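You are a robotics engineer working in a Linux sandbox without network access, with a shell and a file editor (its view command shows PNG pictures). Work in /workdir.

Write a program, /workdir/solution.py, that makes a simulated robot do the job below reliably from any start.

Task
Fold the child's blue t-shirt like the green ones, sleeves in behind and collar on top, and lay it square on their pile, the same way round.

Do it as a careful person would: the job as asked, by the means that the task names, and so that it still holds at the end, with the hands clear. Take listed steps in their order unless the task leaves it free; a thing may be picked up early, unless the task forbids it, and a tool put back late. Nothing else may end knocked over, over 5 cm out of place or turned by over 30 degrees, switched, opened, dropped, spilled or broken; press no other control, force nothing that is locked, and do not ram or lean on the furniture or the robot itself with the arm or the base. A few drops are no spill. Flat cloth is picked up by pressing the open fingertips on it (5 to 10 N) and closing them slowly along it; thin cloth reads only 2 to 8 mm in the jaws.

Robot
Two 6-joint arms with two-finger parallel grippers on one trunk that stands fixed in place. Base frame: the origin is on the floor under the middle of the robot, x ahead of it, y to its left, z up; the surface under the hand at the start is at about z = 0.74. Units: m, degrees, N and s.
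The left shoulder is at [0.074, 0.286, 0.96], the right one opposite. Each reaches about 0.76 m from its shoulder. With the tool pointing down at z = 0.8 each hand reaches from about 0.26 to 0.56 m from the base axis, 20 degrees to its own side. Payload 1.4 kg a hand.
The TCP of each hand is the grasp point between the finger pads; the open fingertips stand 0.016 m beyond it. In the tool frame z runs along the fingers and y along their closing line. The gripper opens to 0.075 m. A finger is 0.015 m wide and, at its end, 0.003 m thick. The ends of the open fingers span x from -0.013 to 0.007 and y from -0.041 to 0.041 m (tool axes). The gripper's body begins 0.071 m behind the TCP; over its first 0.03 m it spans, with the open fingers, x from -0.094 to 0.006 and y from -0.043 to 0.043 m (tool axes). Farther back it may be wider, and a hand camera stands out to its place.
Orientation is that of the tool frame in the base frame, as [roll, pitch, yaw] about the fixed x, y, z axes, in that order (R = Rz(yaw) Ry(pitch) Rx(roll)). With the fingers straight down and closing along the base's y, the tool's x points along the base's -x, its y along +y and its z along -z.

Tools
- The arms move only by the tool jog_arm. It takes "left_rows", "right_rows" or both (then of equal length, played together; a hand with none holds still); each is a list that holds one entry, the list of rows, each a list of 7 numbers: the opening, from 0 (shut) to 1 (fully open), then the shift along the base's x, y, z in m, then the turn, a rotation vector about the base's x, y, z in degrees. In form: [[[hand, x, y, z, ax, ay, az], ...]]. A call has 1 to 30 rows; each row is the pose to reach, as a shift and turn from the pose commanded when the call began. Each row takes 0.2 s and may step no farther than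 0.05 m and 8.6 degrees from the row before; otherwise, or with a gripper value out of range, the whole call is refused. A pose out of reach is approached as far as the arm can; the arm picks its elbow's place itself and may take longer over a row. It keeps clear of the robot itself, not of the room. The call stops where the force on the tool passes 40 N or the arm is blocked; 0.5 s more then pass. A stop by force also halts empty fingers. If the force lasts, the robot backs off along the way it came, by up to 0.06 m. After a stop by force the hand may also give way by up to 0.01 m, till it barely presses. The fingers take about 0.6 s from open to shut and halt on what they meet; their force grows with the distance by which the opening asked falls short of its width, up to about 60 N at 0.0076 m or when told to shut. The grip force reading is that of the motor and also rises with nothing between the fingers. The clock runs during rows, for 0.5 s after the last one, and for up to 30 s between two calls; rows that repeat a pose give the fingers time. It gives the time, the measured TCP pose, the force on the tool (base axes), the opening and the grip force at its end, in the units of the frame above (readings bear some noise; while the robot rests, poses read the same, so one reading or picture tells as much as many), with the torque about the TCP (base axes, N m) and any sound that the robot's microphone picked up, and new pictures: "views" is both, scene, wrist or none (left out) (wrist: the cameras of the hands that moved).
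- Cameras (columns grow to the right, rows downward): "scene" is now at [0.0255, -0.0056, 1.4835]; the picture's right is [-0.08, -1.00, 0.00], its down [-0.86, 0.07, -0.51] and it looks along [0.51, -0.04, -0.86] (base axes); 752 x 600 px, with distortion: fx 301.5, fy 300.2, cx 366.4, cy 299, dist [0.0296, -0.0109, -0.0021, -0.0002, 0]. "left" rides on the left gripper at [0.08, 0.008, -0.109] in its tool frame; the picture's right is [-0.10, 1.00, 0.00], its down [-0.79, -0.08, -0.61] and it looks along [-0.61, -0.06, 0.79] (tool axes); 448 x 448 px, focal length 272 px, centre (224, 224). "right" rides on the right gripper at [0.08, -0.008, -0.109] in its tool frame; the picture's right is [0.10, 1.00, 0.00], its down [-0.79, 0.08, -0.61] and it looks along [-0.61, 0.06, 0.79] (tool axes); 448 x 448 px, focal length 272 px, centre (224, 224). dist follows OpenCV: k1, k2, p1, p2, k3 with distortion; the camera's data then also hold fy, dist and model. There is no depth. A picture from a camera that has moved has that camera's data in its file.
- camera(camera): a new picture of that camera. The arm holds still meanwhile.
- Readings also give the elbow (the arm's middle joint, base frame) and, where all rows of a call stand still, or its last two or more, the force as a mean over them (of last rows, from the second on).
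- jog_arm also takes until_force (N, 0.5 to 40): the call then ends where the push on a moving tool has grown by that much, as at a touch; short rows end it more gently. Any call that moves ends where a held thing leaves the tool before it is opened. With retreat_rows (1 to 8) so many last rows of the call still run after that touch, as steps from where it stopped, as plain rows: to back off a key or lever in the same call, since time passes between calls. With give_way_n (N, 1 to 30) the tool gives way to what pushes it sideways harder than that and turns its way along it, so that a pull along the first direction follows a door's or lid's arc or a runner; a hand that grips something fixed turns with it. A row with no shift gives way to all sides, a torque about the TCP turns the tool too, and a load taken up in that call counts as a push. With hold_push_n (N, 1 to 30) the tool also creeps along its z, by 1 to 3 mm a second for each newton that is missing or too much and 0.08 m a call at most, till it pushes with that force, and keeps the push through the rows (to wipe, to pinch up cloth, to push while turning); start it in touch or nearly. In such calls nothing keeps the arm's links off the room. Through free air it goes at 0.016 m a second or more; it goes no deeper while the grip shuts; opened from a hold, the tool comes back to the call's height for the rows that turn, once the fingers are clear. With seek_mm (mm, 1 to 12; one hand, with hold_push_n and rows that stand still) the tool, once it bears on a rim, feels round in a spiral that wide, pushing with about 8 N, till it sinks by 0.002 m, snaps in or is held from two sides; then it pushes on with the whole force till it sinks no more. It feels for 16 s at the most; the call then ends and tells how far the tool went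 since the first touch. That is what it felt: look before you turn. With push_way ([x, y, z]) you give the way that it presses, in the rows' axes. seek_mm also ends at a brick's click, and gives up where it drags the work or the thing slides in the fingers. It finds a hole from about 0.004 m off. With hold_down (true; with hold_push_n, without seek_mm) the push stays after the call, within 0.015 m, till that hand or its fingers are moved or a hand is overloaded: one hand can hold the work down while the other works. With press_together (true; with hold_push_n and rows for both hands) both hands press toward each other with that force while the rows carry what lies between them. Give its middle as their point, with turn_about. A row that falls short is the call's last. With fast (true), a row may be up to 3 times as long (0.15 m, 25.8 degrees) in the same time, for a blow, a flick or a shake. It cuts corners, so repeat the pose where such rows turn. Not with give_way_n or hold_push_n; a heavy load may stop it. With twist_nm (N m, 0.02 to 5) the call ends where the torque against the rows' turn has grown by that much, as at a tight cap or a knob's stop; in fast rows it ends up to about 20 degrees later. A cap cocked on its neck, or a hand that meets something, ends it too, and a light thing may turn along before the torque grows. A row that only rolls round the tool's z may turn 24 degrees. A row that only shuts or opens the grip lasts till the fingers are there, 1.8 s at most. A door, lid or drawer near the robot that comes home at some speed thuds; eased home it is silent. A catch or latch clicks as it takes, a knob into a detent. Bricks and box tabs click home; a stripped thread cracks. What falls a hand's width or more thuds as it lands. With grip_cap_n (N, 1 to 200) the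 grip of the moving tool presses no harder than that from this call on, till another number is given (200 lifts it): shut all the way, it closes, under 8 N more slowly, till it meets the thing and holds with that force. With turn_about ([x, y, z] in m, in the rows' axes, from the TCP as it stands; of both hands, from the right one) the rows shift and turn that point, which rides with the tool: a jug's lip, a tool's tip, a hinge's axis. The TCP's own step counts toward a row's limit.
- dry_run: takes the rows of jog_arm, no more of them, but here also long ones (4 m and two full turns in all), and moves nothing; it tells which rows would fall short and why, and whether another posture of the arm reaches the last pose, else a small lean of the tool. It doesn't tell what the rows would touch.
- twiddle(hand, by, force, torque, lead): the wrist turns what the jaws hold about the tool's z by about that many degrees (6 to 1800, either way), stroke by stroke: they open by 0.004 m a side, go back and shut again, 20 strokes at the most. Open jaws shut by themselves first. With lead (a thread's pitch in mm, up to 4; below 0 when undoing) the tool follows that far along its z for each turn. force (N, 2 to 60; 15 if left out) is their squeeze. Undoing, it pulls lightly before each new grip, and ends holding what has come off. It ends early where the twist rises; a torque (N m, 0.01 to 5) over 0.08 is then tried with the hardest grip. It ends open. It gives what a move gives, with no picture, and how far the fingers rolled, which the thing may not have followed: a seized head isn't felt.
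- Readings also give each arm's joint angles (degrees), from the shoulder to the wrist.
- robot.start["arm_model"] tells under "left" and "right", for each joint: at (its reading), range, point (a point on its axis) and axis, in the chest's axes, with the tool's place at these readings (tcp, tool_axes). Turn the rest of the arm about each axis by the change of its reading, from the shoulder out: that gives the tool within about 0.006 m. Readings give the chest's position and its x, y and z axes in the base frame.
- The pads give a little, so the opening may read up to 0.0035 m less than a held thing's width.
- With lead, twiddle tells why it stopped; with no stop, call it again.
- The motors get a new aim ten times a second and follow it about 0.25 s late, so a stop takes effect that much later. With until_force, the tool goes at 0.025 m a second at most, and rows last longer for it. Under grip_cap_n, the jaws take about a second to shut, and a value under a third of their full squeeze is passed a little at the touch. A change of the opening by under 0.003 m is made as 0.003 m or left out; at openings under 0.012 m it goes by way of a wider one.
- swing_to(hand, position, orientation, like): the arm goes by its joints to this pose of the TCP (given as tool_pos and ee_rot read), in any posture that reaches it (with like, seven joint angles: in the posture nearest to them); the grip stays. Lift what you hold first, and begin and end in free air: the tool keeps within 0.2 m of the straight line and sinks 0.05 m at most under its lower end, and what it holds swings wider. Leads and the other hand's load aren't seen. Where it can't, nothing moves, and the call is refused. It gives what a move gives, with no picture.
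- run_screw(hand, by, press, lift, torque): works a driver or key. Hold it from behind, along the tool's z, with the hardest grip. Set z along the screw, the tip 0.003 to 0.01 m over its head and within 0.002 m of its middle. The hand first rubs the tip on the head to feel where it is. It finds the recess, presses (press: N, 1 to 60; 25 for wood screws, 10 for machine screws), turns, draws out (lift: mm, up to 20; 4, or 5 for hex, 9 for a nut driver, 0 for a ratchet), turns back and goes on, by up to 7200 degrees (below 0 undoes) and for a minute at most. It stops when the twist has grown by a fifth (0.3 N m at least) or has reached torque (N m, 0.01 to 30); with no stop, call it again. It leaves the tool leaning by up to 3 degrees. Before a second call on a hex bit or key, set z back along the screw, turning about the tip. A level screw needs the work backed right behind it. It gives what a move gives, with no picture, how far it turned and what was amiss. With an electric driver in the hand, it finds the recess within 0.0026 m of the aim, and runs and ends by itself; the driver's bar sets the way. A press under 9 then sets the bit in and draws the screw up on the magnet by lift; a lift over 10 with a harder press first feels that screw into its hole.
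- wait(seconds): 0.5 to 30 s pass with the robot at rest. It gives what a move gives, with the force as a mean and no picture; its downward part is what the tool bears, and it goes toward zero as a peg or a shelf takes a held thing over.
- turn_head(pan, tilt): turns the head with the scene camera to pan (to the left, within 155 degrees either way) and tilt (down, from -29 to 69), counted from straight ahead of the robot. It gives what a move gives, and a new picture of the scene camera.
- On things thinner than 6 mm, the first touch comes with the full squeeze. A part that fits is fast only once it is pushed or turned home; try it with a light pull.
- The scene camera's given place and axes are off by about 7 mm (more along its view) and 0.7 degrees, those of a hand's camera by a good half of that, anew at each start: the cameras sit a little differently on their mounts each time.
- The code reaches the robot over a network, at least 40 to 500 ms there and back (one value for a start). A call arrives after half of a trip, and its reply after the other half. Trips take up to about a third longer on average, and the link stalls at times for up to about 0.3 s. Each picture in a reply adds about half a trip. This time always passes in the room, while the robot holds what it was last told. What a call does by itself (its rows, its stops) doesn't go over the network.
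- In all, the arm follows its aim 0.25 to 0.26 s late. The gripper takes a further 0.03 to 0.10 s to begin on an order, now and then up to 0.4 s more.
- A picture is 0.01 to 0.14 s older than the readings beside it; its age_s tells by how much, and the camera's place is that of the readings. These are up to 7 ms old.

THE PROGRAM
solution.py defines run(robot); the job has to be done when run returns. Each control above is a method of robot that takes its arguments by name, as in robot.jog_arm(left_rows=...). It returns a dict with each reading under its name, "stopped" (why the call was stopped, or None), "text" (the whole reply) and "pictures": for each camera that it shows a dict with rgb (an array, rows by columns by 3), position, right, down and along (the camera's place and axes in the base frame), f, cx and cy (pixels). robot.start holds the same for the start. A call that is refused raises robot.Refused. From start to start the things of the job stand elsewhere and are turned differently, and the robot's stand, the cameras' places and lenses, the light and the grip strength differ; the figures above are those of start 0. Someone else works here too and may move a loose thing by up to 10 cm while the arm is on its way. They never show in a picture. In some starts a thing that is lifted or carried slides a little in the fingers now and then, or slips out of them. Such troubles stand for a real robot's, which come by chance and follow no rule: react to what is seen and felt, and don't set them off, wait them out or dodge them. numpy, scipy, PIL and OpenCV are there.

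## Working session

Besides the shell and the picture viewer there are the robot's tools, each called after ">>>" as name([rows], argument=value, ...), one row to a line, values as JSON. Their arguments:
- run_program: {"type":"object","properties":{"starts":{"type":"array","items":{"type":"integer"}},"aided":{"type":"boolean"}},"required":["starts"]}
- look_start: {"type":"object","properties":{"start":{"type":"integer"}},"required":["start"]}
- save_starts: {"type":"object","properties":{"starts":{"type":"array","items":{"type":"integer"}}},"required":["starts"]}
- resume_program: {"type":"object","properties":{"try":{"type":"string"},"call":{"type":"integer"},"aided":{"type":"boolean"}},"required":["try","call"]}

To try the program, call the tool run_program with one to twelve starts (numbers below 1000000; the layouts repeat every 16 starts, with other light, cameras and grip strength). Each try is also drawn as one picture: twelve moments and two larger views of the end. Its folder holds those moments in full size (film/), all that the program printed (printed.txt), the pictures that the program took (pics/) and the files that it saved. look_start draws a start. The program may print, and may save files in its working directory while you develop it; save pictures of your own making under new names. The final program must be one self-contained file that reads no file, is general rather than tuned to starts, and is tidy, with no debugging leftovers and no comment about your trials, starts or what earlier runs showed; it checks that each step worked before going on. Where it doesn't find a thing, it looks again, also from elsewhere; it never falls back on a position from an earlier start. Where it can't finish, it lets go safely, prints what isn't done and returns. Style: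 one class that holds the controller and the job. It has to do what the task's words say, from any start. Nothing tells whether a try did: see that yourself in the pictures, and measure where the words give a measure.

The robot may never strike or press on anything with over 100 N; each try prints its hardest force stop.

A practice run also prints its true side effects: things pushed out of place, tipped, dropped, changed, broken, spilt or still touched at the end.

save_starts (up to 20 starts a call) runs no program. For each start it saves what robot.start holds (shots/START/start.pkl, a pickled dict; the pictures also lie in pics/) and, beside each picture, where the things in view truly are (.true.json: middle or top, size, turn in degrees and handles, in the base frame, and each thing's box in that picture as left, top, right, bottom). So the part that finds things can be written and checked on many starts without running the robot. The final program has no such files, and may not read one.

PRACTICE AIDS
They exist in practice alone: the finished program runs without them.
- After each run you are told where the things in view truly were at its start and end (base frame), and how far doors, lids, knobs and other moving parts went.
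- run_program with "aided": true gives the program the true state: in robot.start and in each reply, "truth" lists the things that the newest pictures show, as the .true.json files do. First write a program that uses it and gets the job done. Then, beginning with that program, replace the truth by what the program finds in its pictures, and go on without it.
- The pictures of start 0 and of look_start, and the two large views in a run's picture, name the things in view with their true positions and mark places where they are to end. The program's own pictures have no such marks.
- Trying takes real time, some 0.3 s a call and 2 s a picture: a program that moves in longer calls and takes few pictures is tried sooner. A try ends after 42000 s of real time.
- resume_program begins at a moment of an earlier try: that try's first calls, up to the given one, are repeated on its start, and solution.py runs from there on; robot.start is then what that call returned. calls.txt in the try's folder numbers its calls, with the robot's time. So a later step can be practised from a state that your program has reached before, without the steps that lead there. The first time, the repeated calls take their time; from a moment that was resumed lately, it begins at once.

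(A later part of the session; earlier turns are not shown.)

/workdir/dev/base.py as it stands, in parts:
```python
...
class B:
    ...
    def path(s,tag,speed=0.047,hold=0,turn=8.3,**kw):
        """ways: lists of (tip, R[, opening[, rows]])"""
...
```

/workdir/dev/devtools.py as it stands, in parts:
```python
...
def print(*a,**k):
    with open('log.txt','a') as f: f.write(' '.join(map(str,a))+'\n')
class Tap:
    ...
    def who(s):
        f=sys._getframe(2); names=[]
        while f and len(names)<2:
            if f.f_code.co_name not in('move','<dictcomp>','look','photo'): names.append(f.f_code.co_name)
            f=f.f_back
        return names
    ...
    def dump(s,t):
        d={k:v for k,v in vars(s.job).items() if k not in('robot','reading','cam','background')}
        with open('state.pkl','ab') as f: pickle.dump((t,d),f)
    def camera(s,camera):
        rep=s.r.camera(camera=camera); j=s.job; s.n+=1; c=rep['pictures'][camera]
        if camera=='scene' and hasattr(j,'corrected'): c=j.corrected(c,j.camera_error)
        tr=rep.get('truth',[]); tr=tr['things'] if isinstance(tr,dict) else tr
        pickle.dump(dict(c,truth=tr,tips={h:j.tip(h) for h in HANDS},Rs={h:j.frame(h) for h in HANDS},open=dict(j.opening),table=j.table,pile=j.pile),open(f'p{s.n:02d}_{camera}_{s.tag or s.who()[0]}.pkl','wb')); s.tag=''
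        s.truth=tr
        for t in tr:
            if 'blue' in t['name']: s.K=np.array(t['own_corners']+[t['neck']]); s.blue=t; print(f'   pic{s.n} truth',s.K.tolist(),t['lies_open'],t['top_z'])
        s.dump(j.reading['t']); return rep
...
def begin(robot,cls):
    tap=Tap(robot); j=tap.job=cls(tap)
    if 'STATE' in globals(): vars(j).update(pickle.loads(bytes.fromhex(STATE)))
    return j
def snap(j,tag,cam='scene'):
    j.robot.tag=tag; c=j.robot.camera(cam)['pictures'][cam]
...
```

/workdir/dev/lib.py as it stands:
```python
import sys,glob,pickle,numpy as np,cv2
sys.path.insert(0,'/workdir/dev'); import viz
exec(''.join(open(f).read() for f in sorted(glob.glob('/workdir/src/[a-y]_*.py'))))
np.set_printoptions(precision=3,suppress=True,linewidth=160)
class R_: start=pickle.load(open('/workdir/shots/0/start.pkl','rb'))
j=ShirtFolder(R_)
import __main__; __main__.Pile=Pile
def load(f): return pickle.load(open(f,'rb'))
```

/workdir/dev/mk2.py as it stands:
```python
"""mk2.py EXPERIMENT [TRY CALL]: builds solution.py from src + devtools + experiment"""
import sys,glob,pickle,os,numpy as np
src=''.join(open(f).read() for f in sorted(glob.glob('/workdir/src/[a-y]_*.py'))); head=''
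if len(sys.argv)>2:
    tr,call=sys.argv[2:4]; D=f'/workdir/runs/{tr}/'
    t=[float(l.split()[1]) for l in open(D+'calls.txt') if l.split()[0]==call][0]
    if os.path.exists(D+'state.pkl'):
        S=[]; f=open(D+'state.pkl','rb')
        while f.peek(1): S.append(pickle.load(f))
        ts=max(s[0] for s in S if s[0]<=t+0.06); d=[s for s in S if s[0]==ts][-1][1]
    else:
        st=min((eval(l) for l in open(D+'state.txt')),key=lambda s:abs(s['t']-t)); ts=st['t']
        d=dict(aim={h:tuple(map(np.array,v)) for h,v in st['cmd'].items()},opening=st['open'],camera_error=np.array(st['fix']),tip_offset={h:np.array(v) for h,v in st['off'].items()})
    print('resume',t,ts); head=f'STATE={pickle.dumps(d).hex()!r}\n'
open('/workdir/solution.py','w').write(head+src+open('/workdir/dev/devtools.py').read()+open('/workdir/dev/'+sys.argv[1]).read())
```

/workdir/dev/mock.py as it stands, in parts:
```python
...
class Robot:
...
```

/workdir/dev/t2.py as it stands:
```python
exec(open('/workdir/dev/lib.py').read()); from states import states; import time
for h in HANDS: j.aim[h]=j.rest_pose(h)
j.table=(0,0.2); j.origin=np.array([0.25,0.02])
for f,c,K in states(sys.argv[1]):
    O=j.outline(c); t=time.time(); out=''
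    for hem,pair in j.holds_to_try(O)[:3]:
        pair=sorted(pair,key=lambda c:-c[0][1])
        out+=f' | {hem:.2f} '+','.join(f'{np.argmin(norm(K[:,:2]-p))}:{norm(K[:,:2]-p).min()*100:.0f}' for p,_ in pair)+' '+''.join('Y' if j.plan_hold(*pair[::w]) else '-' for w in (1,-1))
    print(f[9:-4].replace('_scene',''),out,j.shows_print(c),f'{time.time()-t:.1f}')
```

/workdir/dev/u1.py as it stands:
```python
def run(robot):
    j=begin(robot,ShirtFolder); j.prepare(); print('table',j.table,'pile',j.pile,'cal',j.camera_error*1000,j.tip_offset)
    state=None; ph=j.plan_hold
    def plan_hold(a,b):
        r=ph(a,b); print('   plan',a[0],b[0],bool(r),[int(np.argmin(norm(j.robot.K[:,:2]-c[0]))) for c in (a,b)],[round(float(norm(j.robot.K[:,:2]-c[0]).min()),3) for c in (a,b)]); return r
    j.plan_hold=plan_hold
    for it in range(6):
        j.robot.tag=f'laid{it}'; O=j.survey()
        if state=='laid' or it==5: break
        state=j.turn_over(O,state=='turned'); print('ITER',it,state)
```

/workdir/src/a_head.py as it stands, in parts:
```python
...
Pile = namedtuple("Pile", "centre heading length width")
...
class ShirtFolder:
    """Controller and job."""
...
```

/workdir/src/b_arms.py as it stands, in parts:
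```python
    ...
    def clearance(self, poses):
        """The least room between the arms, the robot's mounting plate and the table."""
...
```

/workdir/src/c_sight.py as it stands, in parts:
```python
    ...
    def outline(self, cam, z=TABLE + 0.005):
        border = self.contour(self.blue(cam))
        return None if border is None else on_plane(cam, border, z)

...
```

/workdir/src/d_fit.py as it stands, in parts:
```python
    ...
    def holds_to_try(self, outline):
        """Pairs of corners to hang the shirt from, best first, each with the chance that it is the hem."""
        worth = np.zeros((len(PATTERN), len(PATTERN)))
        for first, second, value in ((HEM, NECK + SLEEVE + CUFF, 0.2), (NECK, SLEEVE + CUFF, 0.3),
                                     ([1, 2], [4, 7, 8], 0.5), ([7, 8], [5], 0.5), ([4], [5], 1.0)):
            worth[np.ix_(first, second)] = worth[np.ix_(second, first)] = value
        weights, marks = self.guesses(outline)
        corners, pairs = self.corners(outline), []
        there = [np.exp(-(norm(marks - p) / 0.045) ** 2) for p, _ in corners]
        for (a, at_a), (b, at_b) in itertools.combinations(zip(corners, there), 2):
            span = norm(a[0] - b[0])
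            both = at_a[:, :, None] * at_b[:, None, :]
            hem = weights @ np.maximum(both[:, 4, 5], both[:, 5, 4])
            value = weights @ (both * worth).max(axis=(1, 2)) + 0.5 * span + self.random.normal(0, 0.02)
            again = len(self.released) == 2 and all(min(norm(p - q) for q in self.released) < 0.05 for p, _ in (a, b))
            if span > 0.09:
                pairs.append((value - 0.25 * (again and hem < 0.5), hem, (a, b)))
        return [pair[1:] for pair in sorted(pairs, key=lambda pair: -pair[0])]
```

```bash
cd /workdir && python3 - <<'E'
p='src/d_fit.py'; s=open(p).read()
s=s.replace('''        corners, pairs = self.corners(outline), []
''','''        weights = weights * np.clip((cv2.contourArea(outline.astype(np.float32)) - 0.035) / 0.03, 0, 1)
        corners, pairs = self.corners(outline), []
''')
s=s.replace("self.random.normal(0, 0.02)","self.random.normal(0, 0.01)")
open(p,'w').write(s)
E
python3 dev/t2.py 'runs/007_*/p02*'
cat > dev/chk3.py <<'E'
import sys,pickle,glob; sys.path.insert(0,'/workdir/dev'); import mock,numpy as np
pic=pickle.load(open(sys.argv[1],'rb')); m=mock.load(); r=mock.Robot(int(sys.argv[2]),lambda s,c:pic)
m.ShirtFolder.has_moved=lambda s,c:False
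m.ShirtFolder.tighten=lambda s,*a:0.28
if len(sys.argv)>3: m.ShirtFolder.shows_print=lambda s,c:True
mv=m.ShirtFolder.move
def move(s,ways,step=0.047):
    rows=s.rows(ways,step); c=min(s.clearance(r) for r in rows)
    if c<0: print('CLEARANCE',sys._getframe(1).f_code.co_name,round(c,3),[(h,v[0].round(2)) for h,v in min(rows,key=s.clearance).items()])
    return mv(s,ways,step)
m.ShirtFolder.move=move
m.run(r); print(''.join(l[:150].rstrip()+'\n' for l in open('log.txt') if '|' not in l and 'truth' not in l),'ok',r.st['t'])
E
python3 dev/mk2.py u1.py; python3 dev/chk3.py /workdir/runs/007_start14/p04_scene_laid0.pkl 14;  python3 dev/chk3.py /workdir/runs/007_start7/p06_scene_laid1.pkl 7 1 | head -30
```

```text
start0/p02_heap  | 0.00 2:4,3:3 Y- | 0.00 2:4,3:2 Y- | 0.00 2:4,3:6 Y- False 1.4
start10/p02_heap  | 0.00 2:4,3:4 Y- | 0.00 2:4,0:11 -- | 0.00 2:4,3:6 Y- False 1.5
start11/p02_heap  | 0.00 4:5,3:6 Y- | 0.00 4:5,3:4 Y- | 0.00 2:9,3:2 Y- False 1.5
start12/p02_heap  | 0.00 2:4,3:3 Y- | 0.00 2:10,3:3 Y- | 0.00 4:1,3:6 -- False 1.5
start14/p02_heap  | 0.00 2:5,3:3 Y- | 0.00 2:9,3:3 Y- | 0.00 2:5,0:10 -- False 1.4
start2/p02_heap  | 0.00 2:4,3:3 Y- | 0.00 2:10,3:4 Y- | 0.00 2:4,3:4 Y- False 1.5
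start3/p02_heap  | 0.00 4:4,3:3 Y- | 0.00 2:9,3:3 Y- | 0.00 4:4,3:6 Y- False 1.6
start4/p02_heap  | 0.00 2:4,3:3 Y- | 0.00 2:4,3:3 Y- | 0.00 2:9,3:3 Y- False 1.6
start6/p02_heap  | 0.00 2:4,3:4 Y- | 0.00 2:10,3:4 Y- | 0.00 2:4,3:6 Y- False 1.4
start7/p02_heap  | 0.00 2:5,3:5 Y- | 0.00 2:9,3:4 Y- | 0.00 2:5,3:3 Y- False 1.4
start8/p02_heap  | 0.00 4:4,3:4 Y- | 0.00 4:4,3:5 Y- | 0.00 4:1,3:5 Y- False 1.4
start9/p02_heap  | 0.00 4:5,3:3 Y- | 0.00 4:5,3:5 Y- | 0.00 2:9,3:3 Y- False 1.3Traceback (most recent call last):
  File "/workdir/dev/chk3.py", line 12, in <module>
    m.run(r); print(''.join(l[:150].rstrip()+'\n' for l in open('log.txt') if '|' not in l and 'truth' not in l),'ok',r.st['t'])
    ~~~~~^^^
  File "/workdir/solution.py", line 836, in run
    j.robot.tag=f'laid{it}'; O=j.survey()
                               ~~~~~~~~^^
  File "/workdir/solution.py", line 417, in survey
    self.cam = self.look()
               ~~~~~~~~~^^
  File "/workdir/solution.py", line 320, in look
    return self.corrected(self.robot.camera(camera="scene")["pictures"]["scene"], self.camera_error)
                          ~~~~~~~~~~~~~~~~~^^^^^^^^^^^^^^^^
  File "/workdir/solution.py", line 814, in camera
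    pickle.dump(dict(c,truth=tr,tips={h:j.tip(h) for h in HANDS},Rs={h:j.frame(h) for h in HANDS},open=dict(j.opening),table=j.table,pile=j.pile),open(f'p{s.n:02d}_{camera}_{s.tag or s.who()[0]}.pkl','wb')); s.tag=''
    ~~~~~~~~~~~^^^^^^^^^^^^^^^^^^^^^^^^^^^^^^^^^^^^^^^^^^^^^^^^^^^^^^^^^^^^^^^^^^^^^^^^^^^^^^^^^^^^^^^^^^^^^^^^^^^^^^^^^^^^^^^^^^^^^^^^^^^^^^^^^^^^^^^^^^^^^^^^^^^^^^^^^^^^^^^^^^^^^^^^^^^^^^^^^^^^^^^^^^^^^^^
_pickle.PicklingError: Can't pickle <class 'sol.Pile'>: import of module 'sol' failed
Traceback (most recent call last):
  File "/workdir/dev/chk3.py", line 12, in <module>
    m.run(r); print(''.join(l[:150].rstrip()+'\n' for l in open('log.txt') if '|' not in l and 'truth' not in l),'ok',r.st['t'])
    ~~~~~^^^
  File "/workdir/solution.py", line 830, in run
    j=begin(robot,ShirtFolder); j.prepare(); print('table',j.table,'pile',j.pile,'cal',j.camera_error*1000,j.tip_offset)
                                ~~~~~~~~~^^
  File "/workdir/solution.py", line 782, in prepare
    self.slide_pile([(self.pile.centre + [0, self.origin[1] - 0.3 - reach], self.pile.heading)])
    ~~~~~~~~~~~~~~~^^^^^^^^^^^^^^^^^^^^^^^^^^^^^^^^^^^^^^^^^^^^^^^^^^^^^^^^^^^^^^^^^^^^^^^^^^^^^
  File "/workdir/solution.py", line 763, in slide_pile
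    done = (self.move({hand: self.way_to(hand, top, frame, 1.0)})
            ~~~~~~~~~^^^^^^^^^^^^^^^^^^^^^^^^^^^^^^^^^^^^^^^^^^^^
  File "/workdir/dev/chk3.py", line 10, in move
    return mv(s,ways,step)
  File "/workdir/solution.py", line 234, in move
    self.reading = self.robot.jog_arm(**orders)
                   ~~~~~~~~~~~~~~~~~~^^^^^^^^^^
  File "/workdir/solution.py", line 806, in jog_arm
    s.dump(rep['t']); return rep
    ~~~~~~^^^^^^^^^^
  File "/workdir/solution.py", line 809, in dump
    with open('state.pkl','ab') as f: pickle.dump((t,d),f)
                                      ~~~~~~~~~~~^^^^^^^^^
_pickle.PicklingError: Can't pickle <class 'sol.Pile'>: import of module 'sol' failed
```

```bash
cd /workdir && python3 - <<'E'
p='dev/devtools.py'; s=open(p).read()
s=s.replace("d={k:v for k,v in vars(s.job).items() if k not in('robot','reading','cam','background')}","d={k:(tuple(v) if isinstance(v,Pile) else v) for k,v in vars(s.job).items() if k not in('robot','reading','cam','background') and not callable(v)}")
s=s.replace("pile=j.pile)","pile=j.pile and tuple(j.pile),origin=j.origin)")
s=s.replace("    return j\n","    for k in('pile','home'):\n        if getattr(j,k): setattr(j,k,Pile(*getattr(j,k)))\n    return j\n")
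s=s.replace("s.n+=1; c=rep['pictures'][camera]\n","s.n+=1; c=rep['pictures'][camera]\n        if s.who()[0] in('calibrate',): return rep\n")
s=s.replace("p{s.n:02d}","p{s.n:03d}")
open(p,'w').write(s)
E
python3 dev/mk2.py u1.py; python3 dev/chk3.py /workdir/runs/007_start14/p04_scene_laid0.pkl 14 | head -20;  python3 dev/chk3.py /workdir/runs/007_start7/p06_scene_laid1.pkl 7 1 | head -30
```

```text
CLEARANCE pinch -0.002 [('left', array([0.65, 0.07, 0.72])), ('right', array([ 0.52, -0.18,  0.73]))]
CLEARANCE lay_turned -0.003 [('left', array([0.56, 0.24, 1.01])), ('right', array([0.29, 0.17, 1.01]))]
CLEARANCE lay_turned -0.003 [('left', array([0.56, 0.24, 1.01])), ('right', array([0.29, 0.17, 1.01]))]
CLEARANCE lay_turned -0.003 [('left', array([0.56, 0.24, 1.01])), ('right', array([0.29, 0.17, 1.01]))]
CLEARANCE lay_turned -0.003 [('left', array([0.56, 0.24, 1.01])), ('right', array([0.29, 0.17, 1.01]))]
CLEARANCE lay_turned -0.003 [('left', array([0.56, 0.24, 1.01])), ('right', array([0.29, 0.17, 1.01]))]
table (np.float64(0.0), np.float64(0.18399608418675256)) pile Pile(centre=array([ 0.419, -0.466]), heading=np.float64(12.124783624738683), length=np.f
   plan [0.674 0.067] [ 0.534 -0.182] True [1, 0] [0.007, 0.004]
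ITER 0 turned
   plan [ 0.287 -0.111] [ 0.562 -0.141] True [3, 0] [0.038, 0.051]
ITER 1 turned
   plan [ 0.287 -0.111] [ 0.562 -0.141] True [3, 0] [0.038, 0.051]
ITER 2 turned
   plan [ 0.287 -0.111] [ 0.562 -0.141] True [3, 0] [0.038, 0.051]
ITER 3 turned
   plan [ 0.287 -0.111] [ 0.562 -0.141] True [3, 0] [0.038, 0.051]
ITER 4 turned
 ok 147.20000000000002
CLEARANCE lay_turned -0.003 [('left', array([0.56, 0.24, 1.01])), ('right', array([0.29, 0.17, 1.01]))]
CLEARANCE pinch -0.001 [('left', array([ 0.29, -0.09,  0.73])), ('right', array([ 0.63, -0.09,  0.72]))]
CLEARANCE lay_turned -0.003 [('left', array([0.56, 0.24, 1.01])), ('right', array([0.29, 0.17, 1.01]))]
CLEARANCE pinch -0.001 [('left', array([ 0.29, -0.09,  0.73])), ('right', array([ 0.63, -0.09,  0.72]))]
CLEARANCE lay_turned -0.003 [('left', array([0.56, 0.24, 1.01])), ('right', array([0.29, 0.17, 1.01]))]
CLEARANCE pinch -0.001 [('left', array([ 0.29, -0.09,  0.73])), ('right', array([ 0.63, -0.09,  0.72]))]
CLEARANCE lay_turned -0.003 [('left', array([0.56, 0.24, 1.01])), ('right', array([0.29, 0.17, 1.01]))]
CLEARANCE pinch -0.001 [('left', array([ 0.29, -0.09,  0.73])), ('right', array([ 0.63, -0.09,  0.72]))]
CLEARANCE lay_turned -0.003 [('left', array([0.56, 0.24, 1.01])), ('right', array([0.29, 0.17, 1.01]))]
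table (np.float64(0.0), np.float64(0.18842700213277375)) pile Pile(centre=array([ 0.478, -0.347]), heading=np.float64(3.3512278139348837), length=np.f
   plan [0.291 0.173] [ 0.284 -0.107] True [1, 0] [0.005, 0.008]
ITER 0 turned
   plan [ 0.284 -0.107] [ 0.656 -0.089] True [0, 3] [0.008, 0.079]
ITER 1 turned
   plan [ 0.284 -0.107] [ 0.656 -0.089] True [0, 3] [0.008, 0.079]
ITER 2 turned
   plan [ 0.284 -0.107] [ 0.656 -0.089] True [0, 3] [0.008, 0.079]
ITER 3 turned
   plan [ 0.284 -0.107] [ 0.656 -0.089] True [0, 3] [0.008, 0.079]
ITER 4 turned
 ok 156.10000000000002
```

```bash
cd /workdir && ls src dev && wc -l src/*.py solution.py && cat dev/u1.py && cat dev/mk2.py
```

```text
dev:
base.py
chk.py
chk2.py
chk3.py
devtools.py
e1.py
e10.py
e11.py
e12.py
e13.py
e14.py
e15.py
e16.py
e2.py
e3.py
e4.py
e5.py
e6.py
e7.py
e8.py
e9.py
f1.py
f2.py
f3.py
f4.py
f5.py
f6.py
f7.py
f8.py
fit1.py
g0.py
g1.py
g2.py
g3.py
kin.py
lib.py
mk.py
mk2.py
mock.py
sh.py
states.py
t1.py
t2.py
u1.py
viz.py

src:
a_head.py
b_arms.py
c_sight.py
d_fit.py
e_spread.py
g_pile.py
h_job.py
  104 src/a_head.py
  206 src/b_arms.py
  174 src/c_sight.py
  121 src/d_fit.py
  146 src/e_spread.py
   17 src/g_pile.py
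   15 src/h_job.py
  841 solution.py
 1624 total
def run(robot):
    j=begin(robot,ShirtFolder); j.prepare(); print('table',j.table,'pile',j.pile,'cal',j.camera_error*1000,j.tip_offset)
    state=None; ph=j.plan_hold
    def plan_hold(a,b):
        r=ph(a,b); print('   plan',a[0],b[0],bool(r),[int(np.argmin(norm(j.robot.K[:,:2]-c[0]))) for c in (a,b)],[round(float(norm(j.robot.K[:,:2]-c[0]).min()),3) for c in (a,b)]); return r
    j.plan_hold=plan_hold
    for it in range(6):
        j.robot.tag=f'laid{it}'; O=j.survey()
        if state=='laid' or it==5: break
        state=j.turn_over(O,state=='turned'); print('ITER',it,state)
"""mk2.py EXPERIMENT [TRY CALL]: builds solution.py from src + devtools + experiment"""
import sys,glob,pickle,os,numpy as np
src=''.join(open(f).read() for f in sorted(glob.glob('/workdir/src/[a-y]_*.py'))); head=''
if len(sys.argv)>2:
    tr,call=sys.argv[2:4]; D=f'/workdir/runs/{tr}/'
    t=[float(l.split()[1]) for l in open(D+'calls.txt') if l.split()[0]==call][0]
    if os.path.exists(D+'state.pkl'):
        S=[]; f=open(D+'state.pkl','rb')
        while f.peek(1): S.append(pickle.load(f))
        ts=max(s[0] for s in S if s[0]<=t+0.06); d=[s for s in S if s[0]==ts][-1][1]
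    else:
        st=min((eval(l) for l in open(D+'state.txt')),key=lambda s:abs(s['t']-t)); ts=st['t']
        d=dict(aim={h:tuple(map(np.array,v)) for h,v in st['cmd'].items()},opening=st['open'],camera_error=np.array(st['fix']),tip_offset={h:np.array(v) for h,v in st['off'].items()})
    print('resume',t,ts); head=f'STATE={pickle.dumps(d).hex()!r}\n'
open('/workdir/solution.py','w').write(head+src+open('/workdir/dev/devtools.py').read()+open('/workdir/dev/'+sys.argv[1]).read())
```

```bash
cd /workdir && cat src/a_head.py src/b_arms.py
```

```text
"""Folds the blue t-shirt and lays it on the pile of green ones."""
import itertools
import math
from collections import namedtuple

import cv2
import numpy as np
from scipy.optimize import least_squares
from scipy.spatial.transform import Rotation

HANDS = ("left", "right")
SIDE = {"left": 1, "right": -1}
OTHER = {"left": "right", "right": "left"}
ARM_BASE = {"left": np.array([0.06, 0.3]), "right": np.array([0.06, -0.3])}
TABLE = 0.74
PILE_TOP = TABLE + 0.042
UP = np.array([0.0, 0.0, 1.0])
FINGERTIP = np.array([-0.003, 0.0, 0.016])
WRIST = np.array([-0.044, 0.0, -0.1663])
JAW = 0.075
# Balls (tool frame, radius) that cover fingers, gripper body, wrist and hand camera.
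HAND_BALLS = np.array([
    [-0.004, 0, 0.004, 0.018], [-0.02, 0, -0.04, 0.04], [-0.044, 0, -0.085, 0.06],
    [-0.044, 0, -0.13, 0.035], [-0.044, 0, -0.166, 0.04], [0.085, 0, -0.112, 0.022],
    [0.04, 0, -0.12, 0.012]])

# The shirt lying flat, as (toward the hem, across). One half: neck point, sleeve top, sleeve bottom, armpit, hem corner.
HALF_PATTERN = np.array([[-0.21, 0.05], [-0.122, 0.236], [-0.038, 0.197], [-0.045, 0.152], [0.213, 0.15]])
PATTERN = np.r_[HALF_PATTERN, HALF_PATTERN[::-1] * [1, -1], [[-0.195, 0]]]
NECK, SLEEVE, CUFF, ARMPIT, HEM = ([k, 9 - k] for k in range(5))
FOLD_COST = 0.12
HANG = 1.19

Pile = namedtuple("Pile", "centre heading length width")


def norm(v):
    return np.linalg.norm(v, axis=-1)


def unit(degrees):
    return np.array([math.cos(math.radians(degrees)), math.sin(math.radians(degrees))])


def bearing(v):
    return math.degrees(math.atan2(v[1], v[0]))


def wrap(degrees, period=360):
    return (degrees + period / 2) % period - period / 2


def at(p, z):
    return np.array([p[0], p[1], z])


def turn(axis, degrees):
    return cv2.Rodrigues(np.multiply(axis, math.radians(degrees)))[0]


def tool(heading=0.0, lean=0.0):
    """Fingers down, leant toward the heading and closing across it."""
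    return turn(UP, heading) @ turn([0, 1, 0], -lean) @ np.diag([-1.0, 1, -1])


def project(cam, points):
    d = np.asarray(points, float) - cam["position"]
    z = np.maximum(d @ np.array(cam["along"]), 1e-3)
    x, y = d @ np.array(cam["right"]) / z, d @ np.array(cam["down"]) / z
    if "dist" in cam:
        k1, k2, p1, p2, k3 = cam["dist"]
        r2 = np.minimum(x * x + y * y, 4)
        g = 1 + k1 * r2 + k2 * r2 ** 2 + k3 * r2 ** 3
        x, y = (x * g + 2 * p1 * x * y + p2 * (r2 + 2 * x * x),
                y * g + p1 * (r2 + 2 * y * y) + 2 * p2 * x * y)
    return np.stack([cam["cx"] + cam["f"] * x, cam["cy"] + cam.get("fy", cam["f"]) * y], -1)


def on_plane(cam, pixels, z):
    lens = np.array([[cam["f"], 0, cam["cx"]], [0, cam.get("fy", cam["f"]), cam["cy"]], [0, 0, 1.0]])
    xy = cv2.undistortPoints(np.asarray(pixels, float).reshape(-1, 1, 2), lens,
                             np.array(cam.get("dist", np.zeros(5)), float)).reshape(-1, 2)
    ray = xy[:, :1] * cam["right"] + xy[:, 1:] * cam["down"] + cam["along"]
    length = (z - cam["position"][2]) / np.minimum(ray[:, 2], -0.05)
    return (cam["position"] + ray * length[:, None])[:, :2]


class ShirtFolder:
    """Controller and job."""

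    def __init__(self, robot):
        self.robot = robot
        self.reading = robot.start
        self.opening = {hand: 1.0 for hand in HANDS}
        self.tip_offset = {hand: np.zeros(3) for hand in HANDS}
        self.camera_error = np.zeros(6)
        self.aim = {}
        for hand in HANDS:
            self.adopt(hand)
        self.table = self.pile = self.home = self.cam = None
        self.origin, self.heading = None, 0.0
        self.released = []
        self.random = np.random.default_rng(0)

    # ---------------------------------------------------------------- arm model

    @staticmethod
    def azimuth(hand, p):
        return bearing(np.asarray(p)[:2] - ARM_BASE[hand])

    @staticmethod
    def joints(hand, tip, frame):
        """The six joint angles for a fingertip pose, and how far the arm is stretched."""
        x, y, z = (tip + frame @ (WRIST - FINGERTIP) - at(ARM_BASE[hand], 0.96)).tolist()
        swing = math.atan2(y, x)
        c, s = math.cos(swing), math.sin(swing)
        out, across, up = (np.array([[c, s, 0], [-s, c, 0], [0, 0, 1]]) @ frame).tolist()
        yaw, pitch = math.asin(max(-1, min(1, across[2]))), math.atan2(out[2], -up[2])
        c, s = math.cos(pitch), math.sin(pitch)
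        roll = math.atan2(c * out[1] + s * up[1], -c * out[0] - s * up[0])
        r, h = math.hypot(x, y) - 0.02 - 0.074 * s, z + 0.074 * c
        stretch, upper, fore = math.hypot(r, h), 0.264, 0.2522
        d, line = max(0.05, min(stretch, upper + fore - 1e-6)), math.atan2(r, h)
        shoulder = line - math.acos((upper ** 2 + d * d - fore ** 2) / (2 * upper * d))
        elbow = line + math.acos((fore ** 2 + d * d - upper ** 2) / (2 * fore * d)) + 0.2402 - shoulder
        return np.degrees([swing, shoulder, elbow, math.pi - pitch - shoulder - elbow, yaw, roll]), stretch

    def slack(self, hand, tip, frame):
        """About how many degrees a pose lies inside the arm's limits."""
        q, stretch = self.joints(hand, tip, frame)
        return min((0.512 - stretch) * 500, 140 - abs(q[0]), 118 - q[1], q[1] + 88, 170 - q[2],
                   88 - abs(q[3]), 80 - abs(q[4]), 118 - abs(q[5]))

    def leant(self, hand, tip, frame, margin=4, heading=None):
        """The frame, leant (outward, or toward a heading) no more than it takes to reach the tip."""
        axis = at(unit((self.azimuth(hand, tip) if heading is None else heading) - 90), 0)
        best, most = frame, -np.inf
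        for lean in sorted(range(-60, 111, 2), key=lambda a: abs(a - 0.1)):
            candidate = turn(axis, lean) @ frame
            slack = self.slack(hand, tip, candidate)
            if slack >= margin:
                return candidate
            if slack > most:
                best, most = candidate, slack
        return best

    def balls(self, hand, tip, frame):
        """Balls that cover the hand and the arm."""
        q, _ = self.joints(hand, tip, frame)
        out = at(unit(q[0]), 0)

        def link(degrees):
            return out * np.sin(np.radians(degrees)) + UP * np.cos(np.radians(degrees))

        shoulder = at(ARM_BASE[hand], 0.96) + 0.02 * out
        elbow = shoulder + 0.264 * link(q[1])
        crook = elbow + 0.06 * link(q[1] + q[2] - 90)
        wrist = crook + 0.245 * link(q[1] + q[2])
        centres = tip + (HAND_BALLS[:, :3] - FINGERTIP) @ frame.T
        arm = [(centres[4] + 0.045 * link(q[1:4].sum() - 90), 0.04), (wrist, 0.048), (elbow, 0.05),
               ((elbow + shoulder) / 2, 0.04)] + [(wrist + (crook - wrist) * k / 4, 0.04) for k in (1, 2, 3, 4)]
        return np.r_[np.c_[centres, HAND_BALLS[:, 3]], [[*centre, radius] for centre, radius in arm]]

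    def clearance(self, poses):
        """The least room between the arms, the robot's mounting plate and the table."""
        left, right = (self.balls(hand, *poses.get(hand, self.aim[hand])[:2]) for hand in HANDS)
        both = np.r_[left[1:9], right[1:9]]
        arms = (norm(left[:, None, :3] - right[None, :, :3]) - left[:, None, 3] - right[None, :, 3]).min()
        plate = norm(np.maximum(np.abs(both[:, :3] - [0, 0, 0.87]) - [0.15, 0.41, 0.015], 0)) - both[:, 3]
        rear = np.r_[left[4:9], right[4:9]]
        return min(arms - 0.02, plate.min(), (rear[:, 2] - rear[:, 3]).min() - TABLE)

    # ---------------------------------------------------------------- moving

    def frame(self, hand):
        return Rotation.from_euler("xyz", self.reading[hand + "_ee_rot"], degrees=True).as_matrix()

    def tip(self, hand):
        return np.array(self.reading[hand + "_tool_pos"]) + self.frame(hand) @ FINGERTIP + self.tip_offset[hand]

    def holds(self, hand):
        return self.reading[hand + "_gripper_width"] > 0.0008

    def adopt(self, hand):
        self.aim[hand] = (self.tip(hand), self.frame(hand))

    def between(self, hand, a, b, share):
        """A pose on the way from a to b; big turns go round the way that the wrist can."""
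        change = Rotation.from_matrix(b[1] @ a[1].T).as_rotvec(degrees=True)
        if norm(change) > 90:
            ends = [self.joints(hand, *pose[:2])[0][5] for pose in (a, b)]
            middle = self.joints(hand, (a[0] + b[0]) / 2, turn(change, 0.5) @ a[1])[0][5]
            if abs(middle - np.mean(ends)) > 100:
                change *= 1 - 360 / norm(change)
        return a[0] + (b[0] - a[0]) * share, turn(change, share) @ a[1], b[2]

    def rows(self, ways, step=0.047):
        """Cuts ways, lists of (tip, frame[, opening[, rows]]) for each hand, into reachable rows."""
        def count(a, b):
            shift = norm(b[0] - a[0] - (b[1] - a[1]) @ FINGERTIP)
            change = np.degrees(Rotation.from_matrix(b[1] @ a[1].T).magnitude())
            return int(np.ceil(max(shift / step, change / 8.3, 1)))

        rows = [{hand: (*self.aim[hand], self.opening[hand]) for hand in ways}]
        for stage in zip(*ways.values()):
            start, goal, least = rows[-1], {}, 1
            for hand, (tip, frame, *more) in zip(ways, stage):
                opening = more[0] if more and more[0] is not None else start[hand][2]
                goal[hand] = (np.asarray(tip, float), self.leant(hand, tip, frame, 2), opening)
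                least = max([least] + more[1:])
            n = max([least] + [count(start[hand], goal[hand]) for hand in ways])
            for k in range(1, n + 1):
                last, row = rows[-1], {}
                for hand in ways:
                    tip, frame, opening = self.between(hand, start[hand], goal[hand], k / n)
                    row[hand] = (tip, self.leant(hand, tip, frame, 1), opening)
                m = max(count(last[hand], row[hand]) for hand in ways)
                rows += [{hand: self.between(hand, last[hand], row[hand], j / m) for hand in ways}
                         for j in range(1, m + 1)]
        return rows[1:]

    def move(self, ways, step=0.047):
        """Plays the ways; tells whether the arms got through them."""
        rows = self.rows(ways, step)
        for first in range(0, len(rows), 30):
            batch, orders = rows[first:first + 30], {}
            for hand in ways:
                tip0, frame0 = self.aim[hand]
                orders[hand + "_rows"] = [[
                    [float(opening), *(tip - tip0 - (frame - frame0) @ FINGERTIP).tolist(),
                     *Rotation.from_matrix(frame @ frame0.T).as_rotvec(degrees=True).tolist()]
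                    for tip, frame, opening in (row[hand] for row in batch)]]
                self.aim[hand], self.opening[hand] = batch[-1][hand][:2], batch[-1][hand][2]
            self.reading = self.robot.jog_arm(**orders)
            short = "out of reach" in self.reading["text"] and any(
                norm(self.tip(hand) - self.aim[hand][0]) > 0.03 for hand in ways)
            if self.reading["stopped"] or short:
                for hand in ways:
                    self.adopt(hand)
                return False
        return True

    @staticmethod
    def rest_pose(hand):
        return np.array([0.2, 0.55 * SIDE[hand], 0.98]), tool(60 * SIDE[hand], 10)

    def way_to_rest(self, hand, tip, frame):
        high = max(tip[2] + 0.01, 0.87)
        middle, turned, _ = self.between(hand, (at(tip, high), frame, 0), (*self.rest_pose(hand), 0), 0.5)
        middle[0] = max(middle[0], 0.32)
        return [(at(tip, high), frame), (middle, turned), self.rest_pose(hand)]

    def rest(self, *hands):
        """Takes the hands up and out of the scene camera's view."""
        for _ in range(3):
            hands = [hand for hand in hands if norm(self.tip(hand) - self.rest_pose(hand)[0]) > 0.03]
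            if hands:
                self.move({hand: self.way_to_rest(hand, *self.aim[hand]) for hand in hands})

    def is_free(self, ways):
        """Whether the arms can follow the ways without meeting anything known."""
        return all(self.clearance(row) >= 0 and all(self.slack(hand, *row[hand][:2]) > -1 for hand in row)
                   for row in self.rows(ways))

    def grips(self, hand, p, closing, heading):
        """Poses that pinch at p with level fingertips, with their costs, best first.

        The jaws should close along the first bearing, and the hand should have the heading.
        """
        tip, found = at(p, TABLE), []
        for way, lean in itertools.product(self.azimuth(hand, p) + np.arange(-110, 111, 10), (0, 24)):
            frame = self.leant(hand, tip + 0.02 * UP, tool(way, lean), 5, way)
            camera = tip + frame @ (HAND_BALLS[5, :3] - FINGERTIP)
            if self.slack(hand, tip, frame) > 2 and camera[2] - HAND_BALLS[5, 3] > TABLE + 0.003:
                cost = abs(wrap(way + 90 - closing, 180)) + 0.3 * abs(wrap(way - heading)) + 40 * (1 + frame[2, 2])
                found.append((cost, (tip, frame)))
        return sorted(found, key=lambda grip: grip[0])

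    def way_to(self, hand, tip, frame, opening):
        near, turned, _ = self.between(hand, (*self.aim[hand], opening), (tip, frame, opening), 0.8)
        middle, halfway, _ = self.between(hand, (*self.aim[hand], opening), (tip, frame, opening), 0.45)
        high = max(0.89, tip[2] + 0.1)
        return [(np.maximum(middle, [0.32, -1, high]), halfway, opening), (np.maximum(near, [0.28, -1, high]), turned),
                (tip + 0.07 * UP, frame), (tip + 0.02 * UP, frame)]

    def pinch(self, poses, opening=0.5, push=5.0):
        """Presses the open fingertips on the cloth and shuts them slowly along it; tells whether all hands hold."""
        ways = {hand: self.way_to(hand, tip, frame, opening) for hand, (tip, frame) in poses.items()}
        if not self.move(ways) or self.has_moved(self.blue):
            return False
        for hand, (tip, frame) in poses.items():
            depth = push * norm(tip[:2] - ARM_BASE[hand]) / 170
            inward = -at(unit(self.azimuth(hand, tip)), 0)
            low = tip + inward * (0.65 * depth + 0.004) + UP * (0.003 - depth)
            widths = [opening] * 2 + [opening * max(k, 0) / 6 for k in range(6, -2, -1)]
            ways[hand] = [(tip + inward * 0.003 + UP * 0.004, frame)] + [
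                (low + 0.0025 * UP * (k % 2), frame, width) for k, width in enumerate(widths)]
        return self.move(ways) and all(self.holds(hand) for hand in poses)

    def let_go(self, sweeps, opening=0.22):
        """Opens a little, strokes the cloth's edge flat along each hand's sweep and goes to rest."""
        ways = {}
        for hand, sweep in sweeps.items():
            tip, frame = self.aim[hand]
            end = tip + at(sweep, 0.002)
            ways[hand] = [(tip, frame, opening, 2), (end, frame, None, 2)] + self.way_to_rest(hand, end, frame)
        self.released = [self.aim[hand][0][:2] for hand in sweeps]
        self.move(ways)
        self.rest(*sweeps)
```

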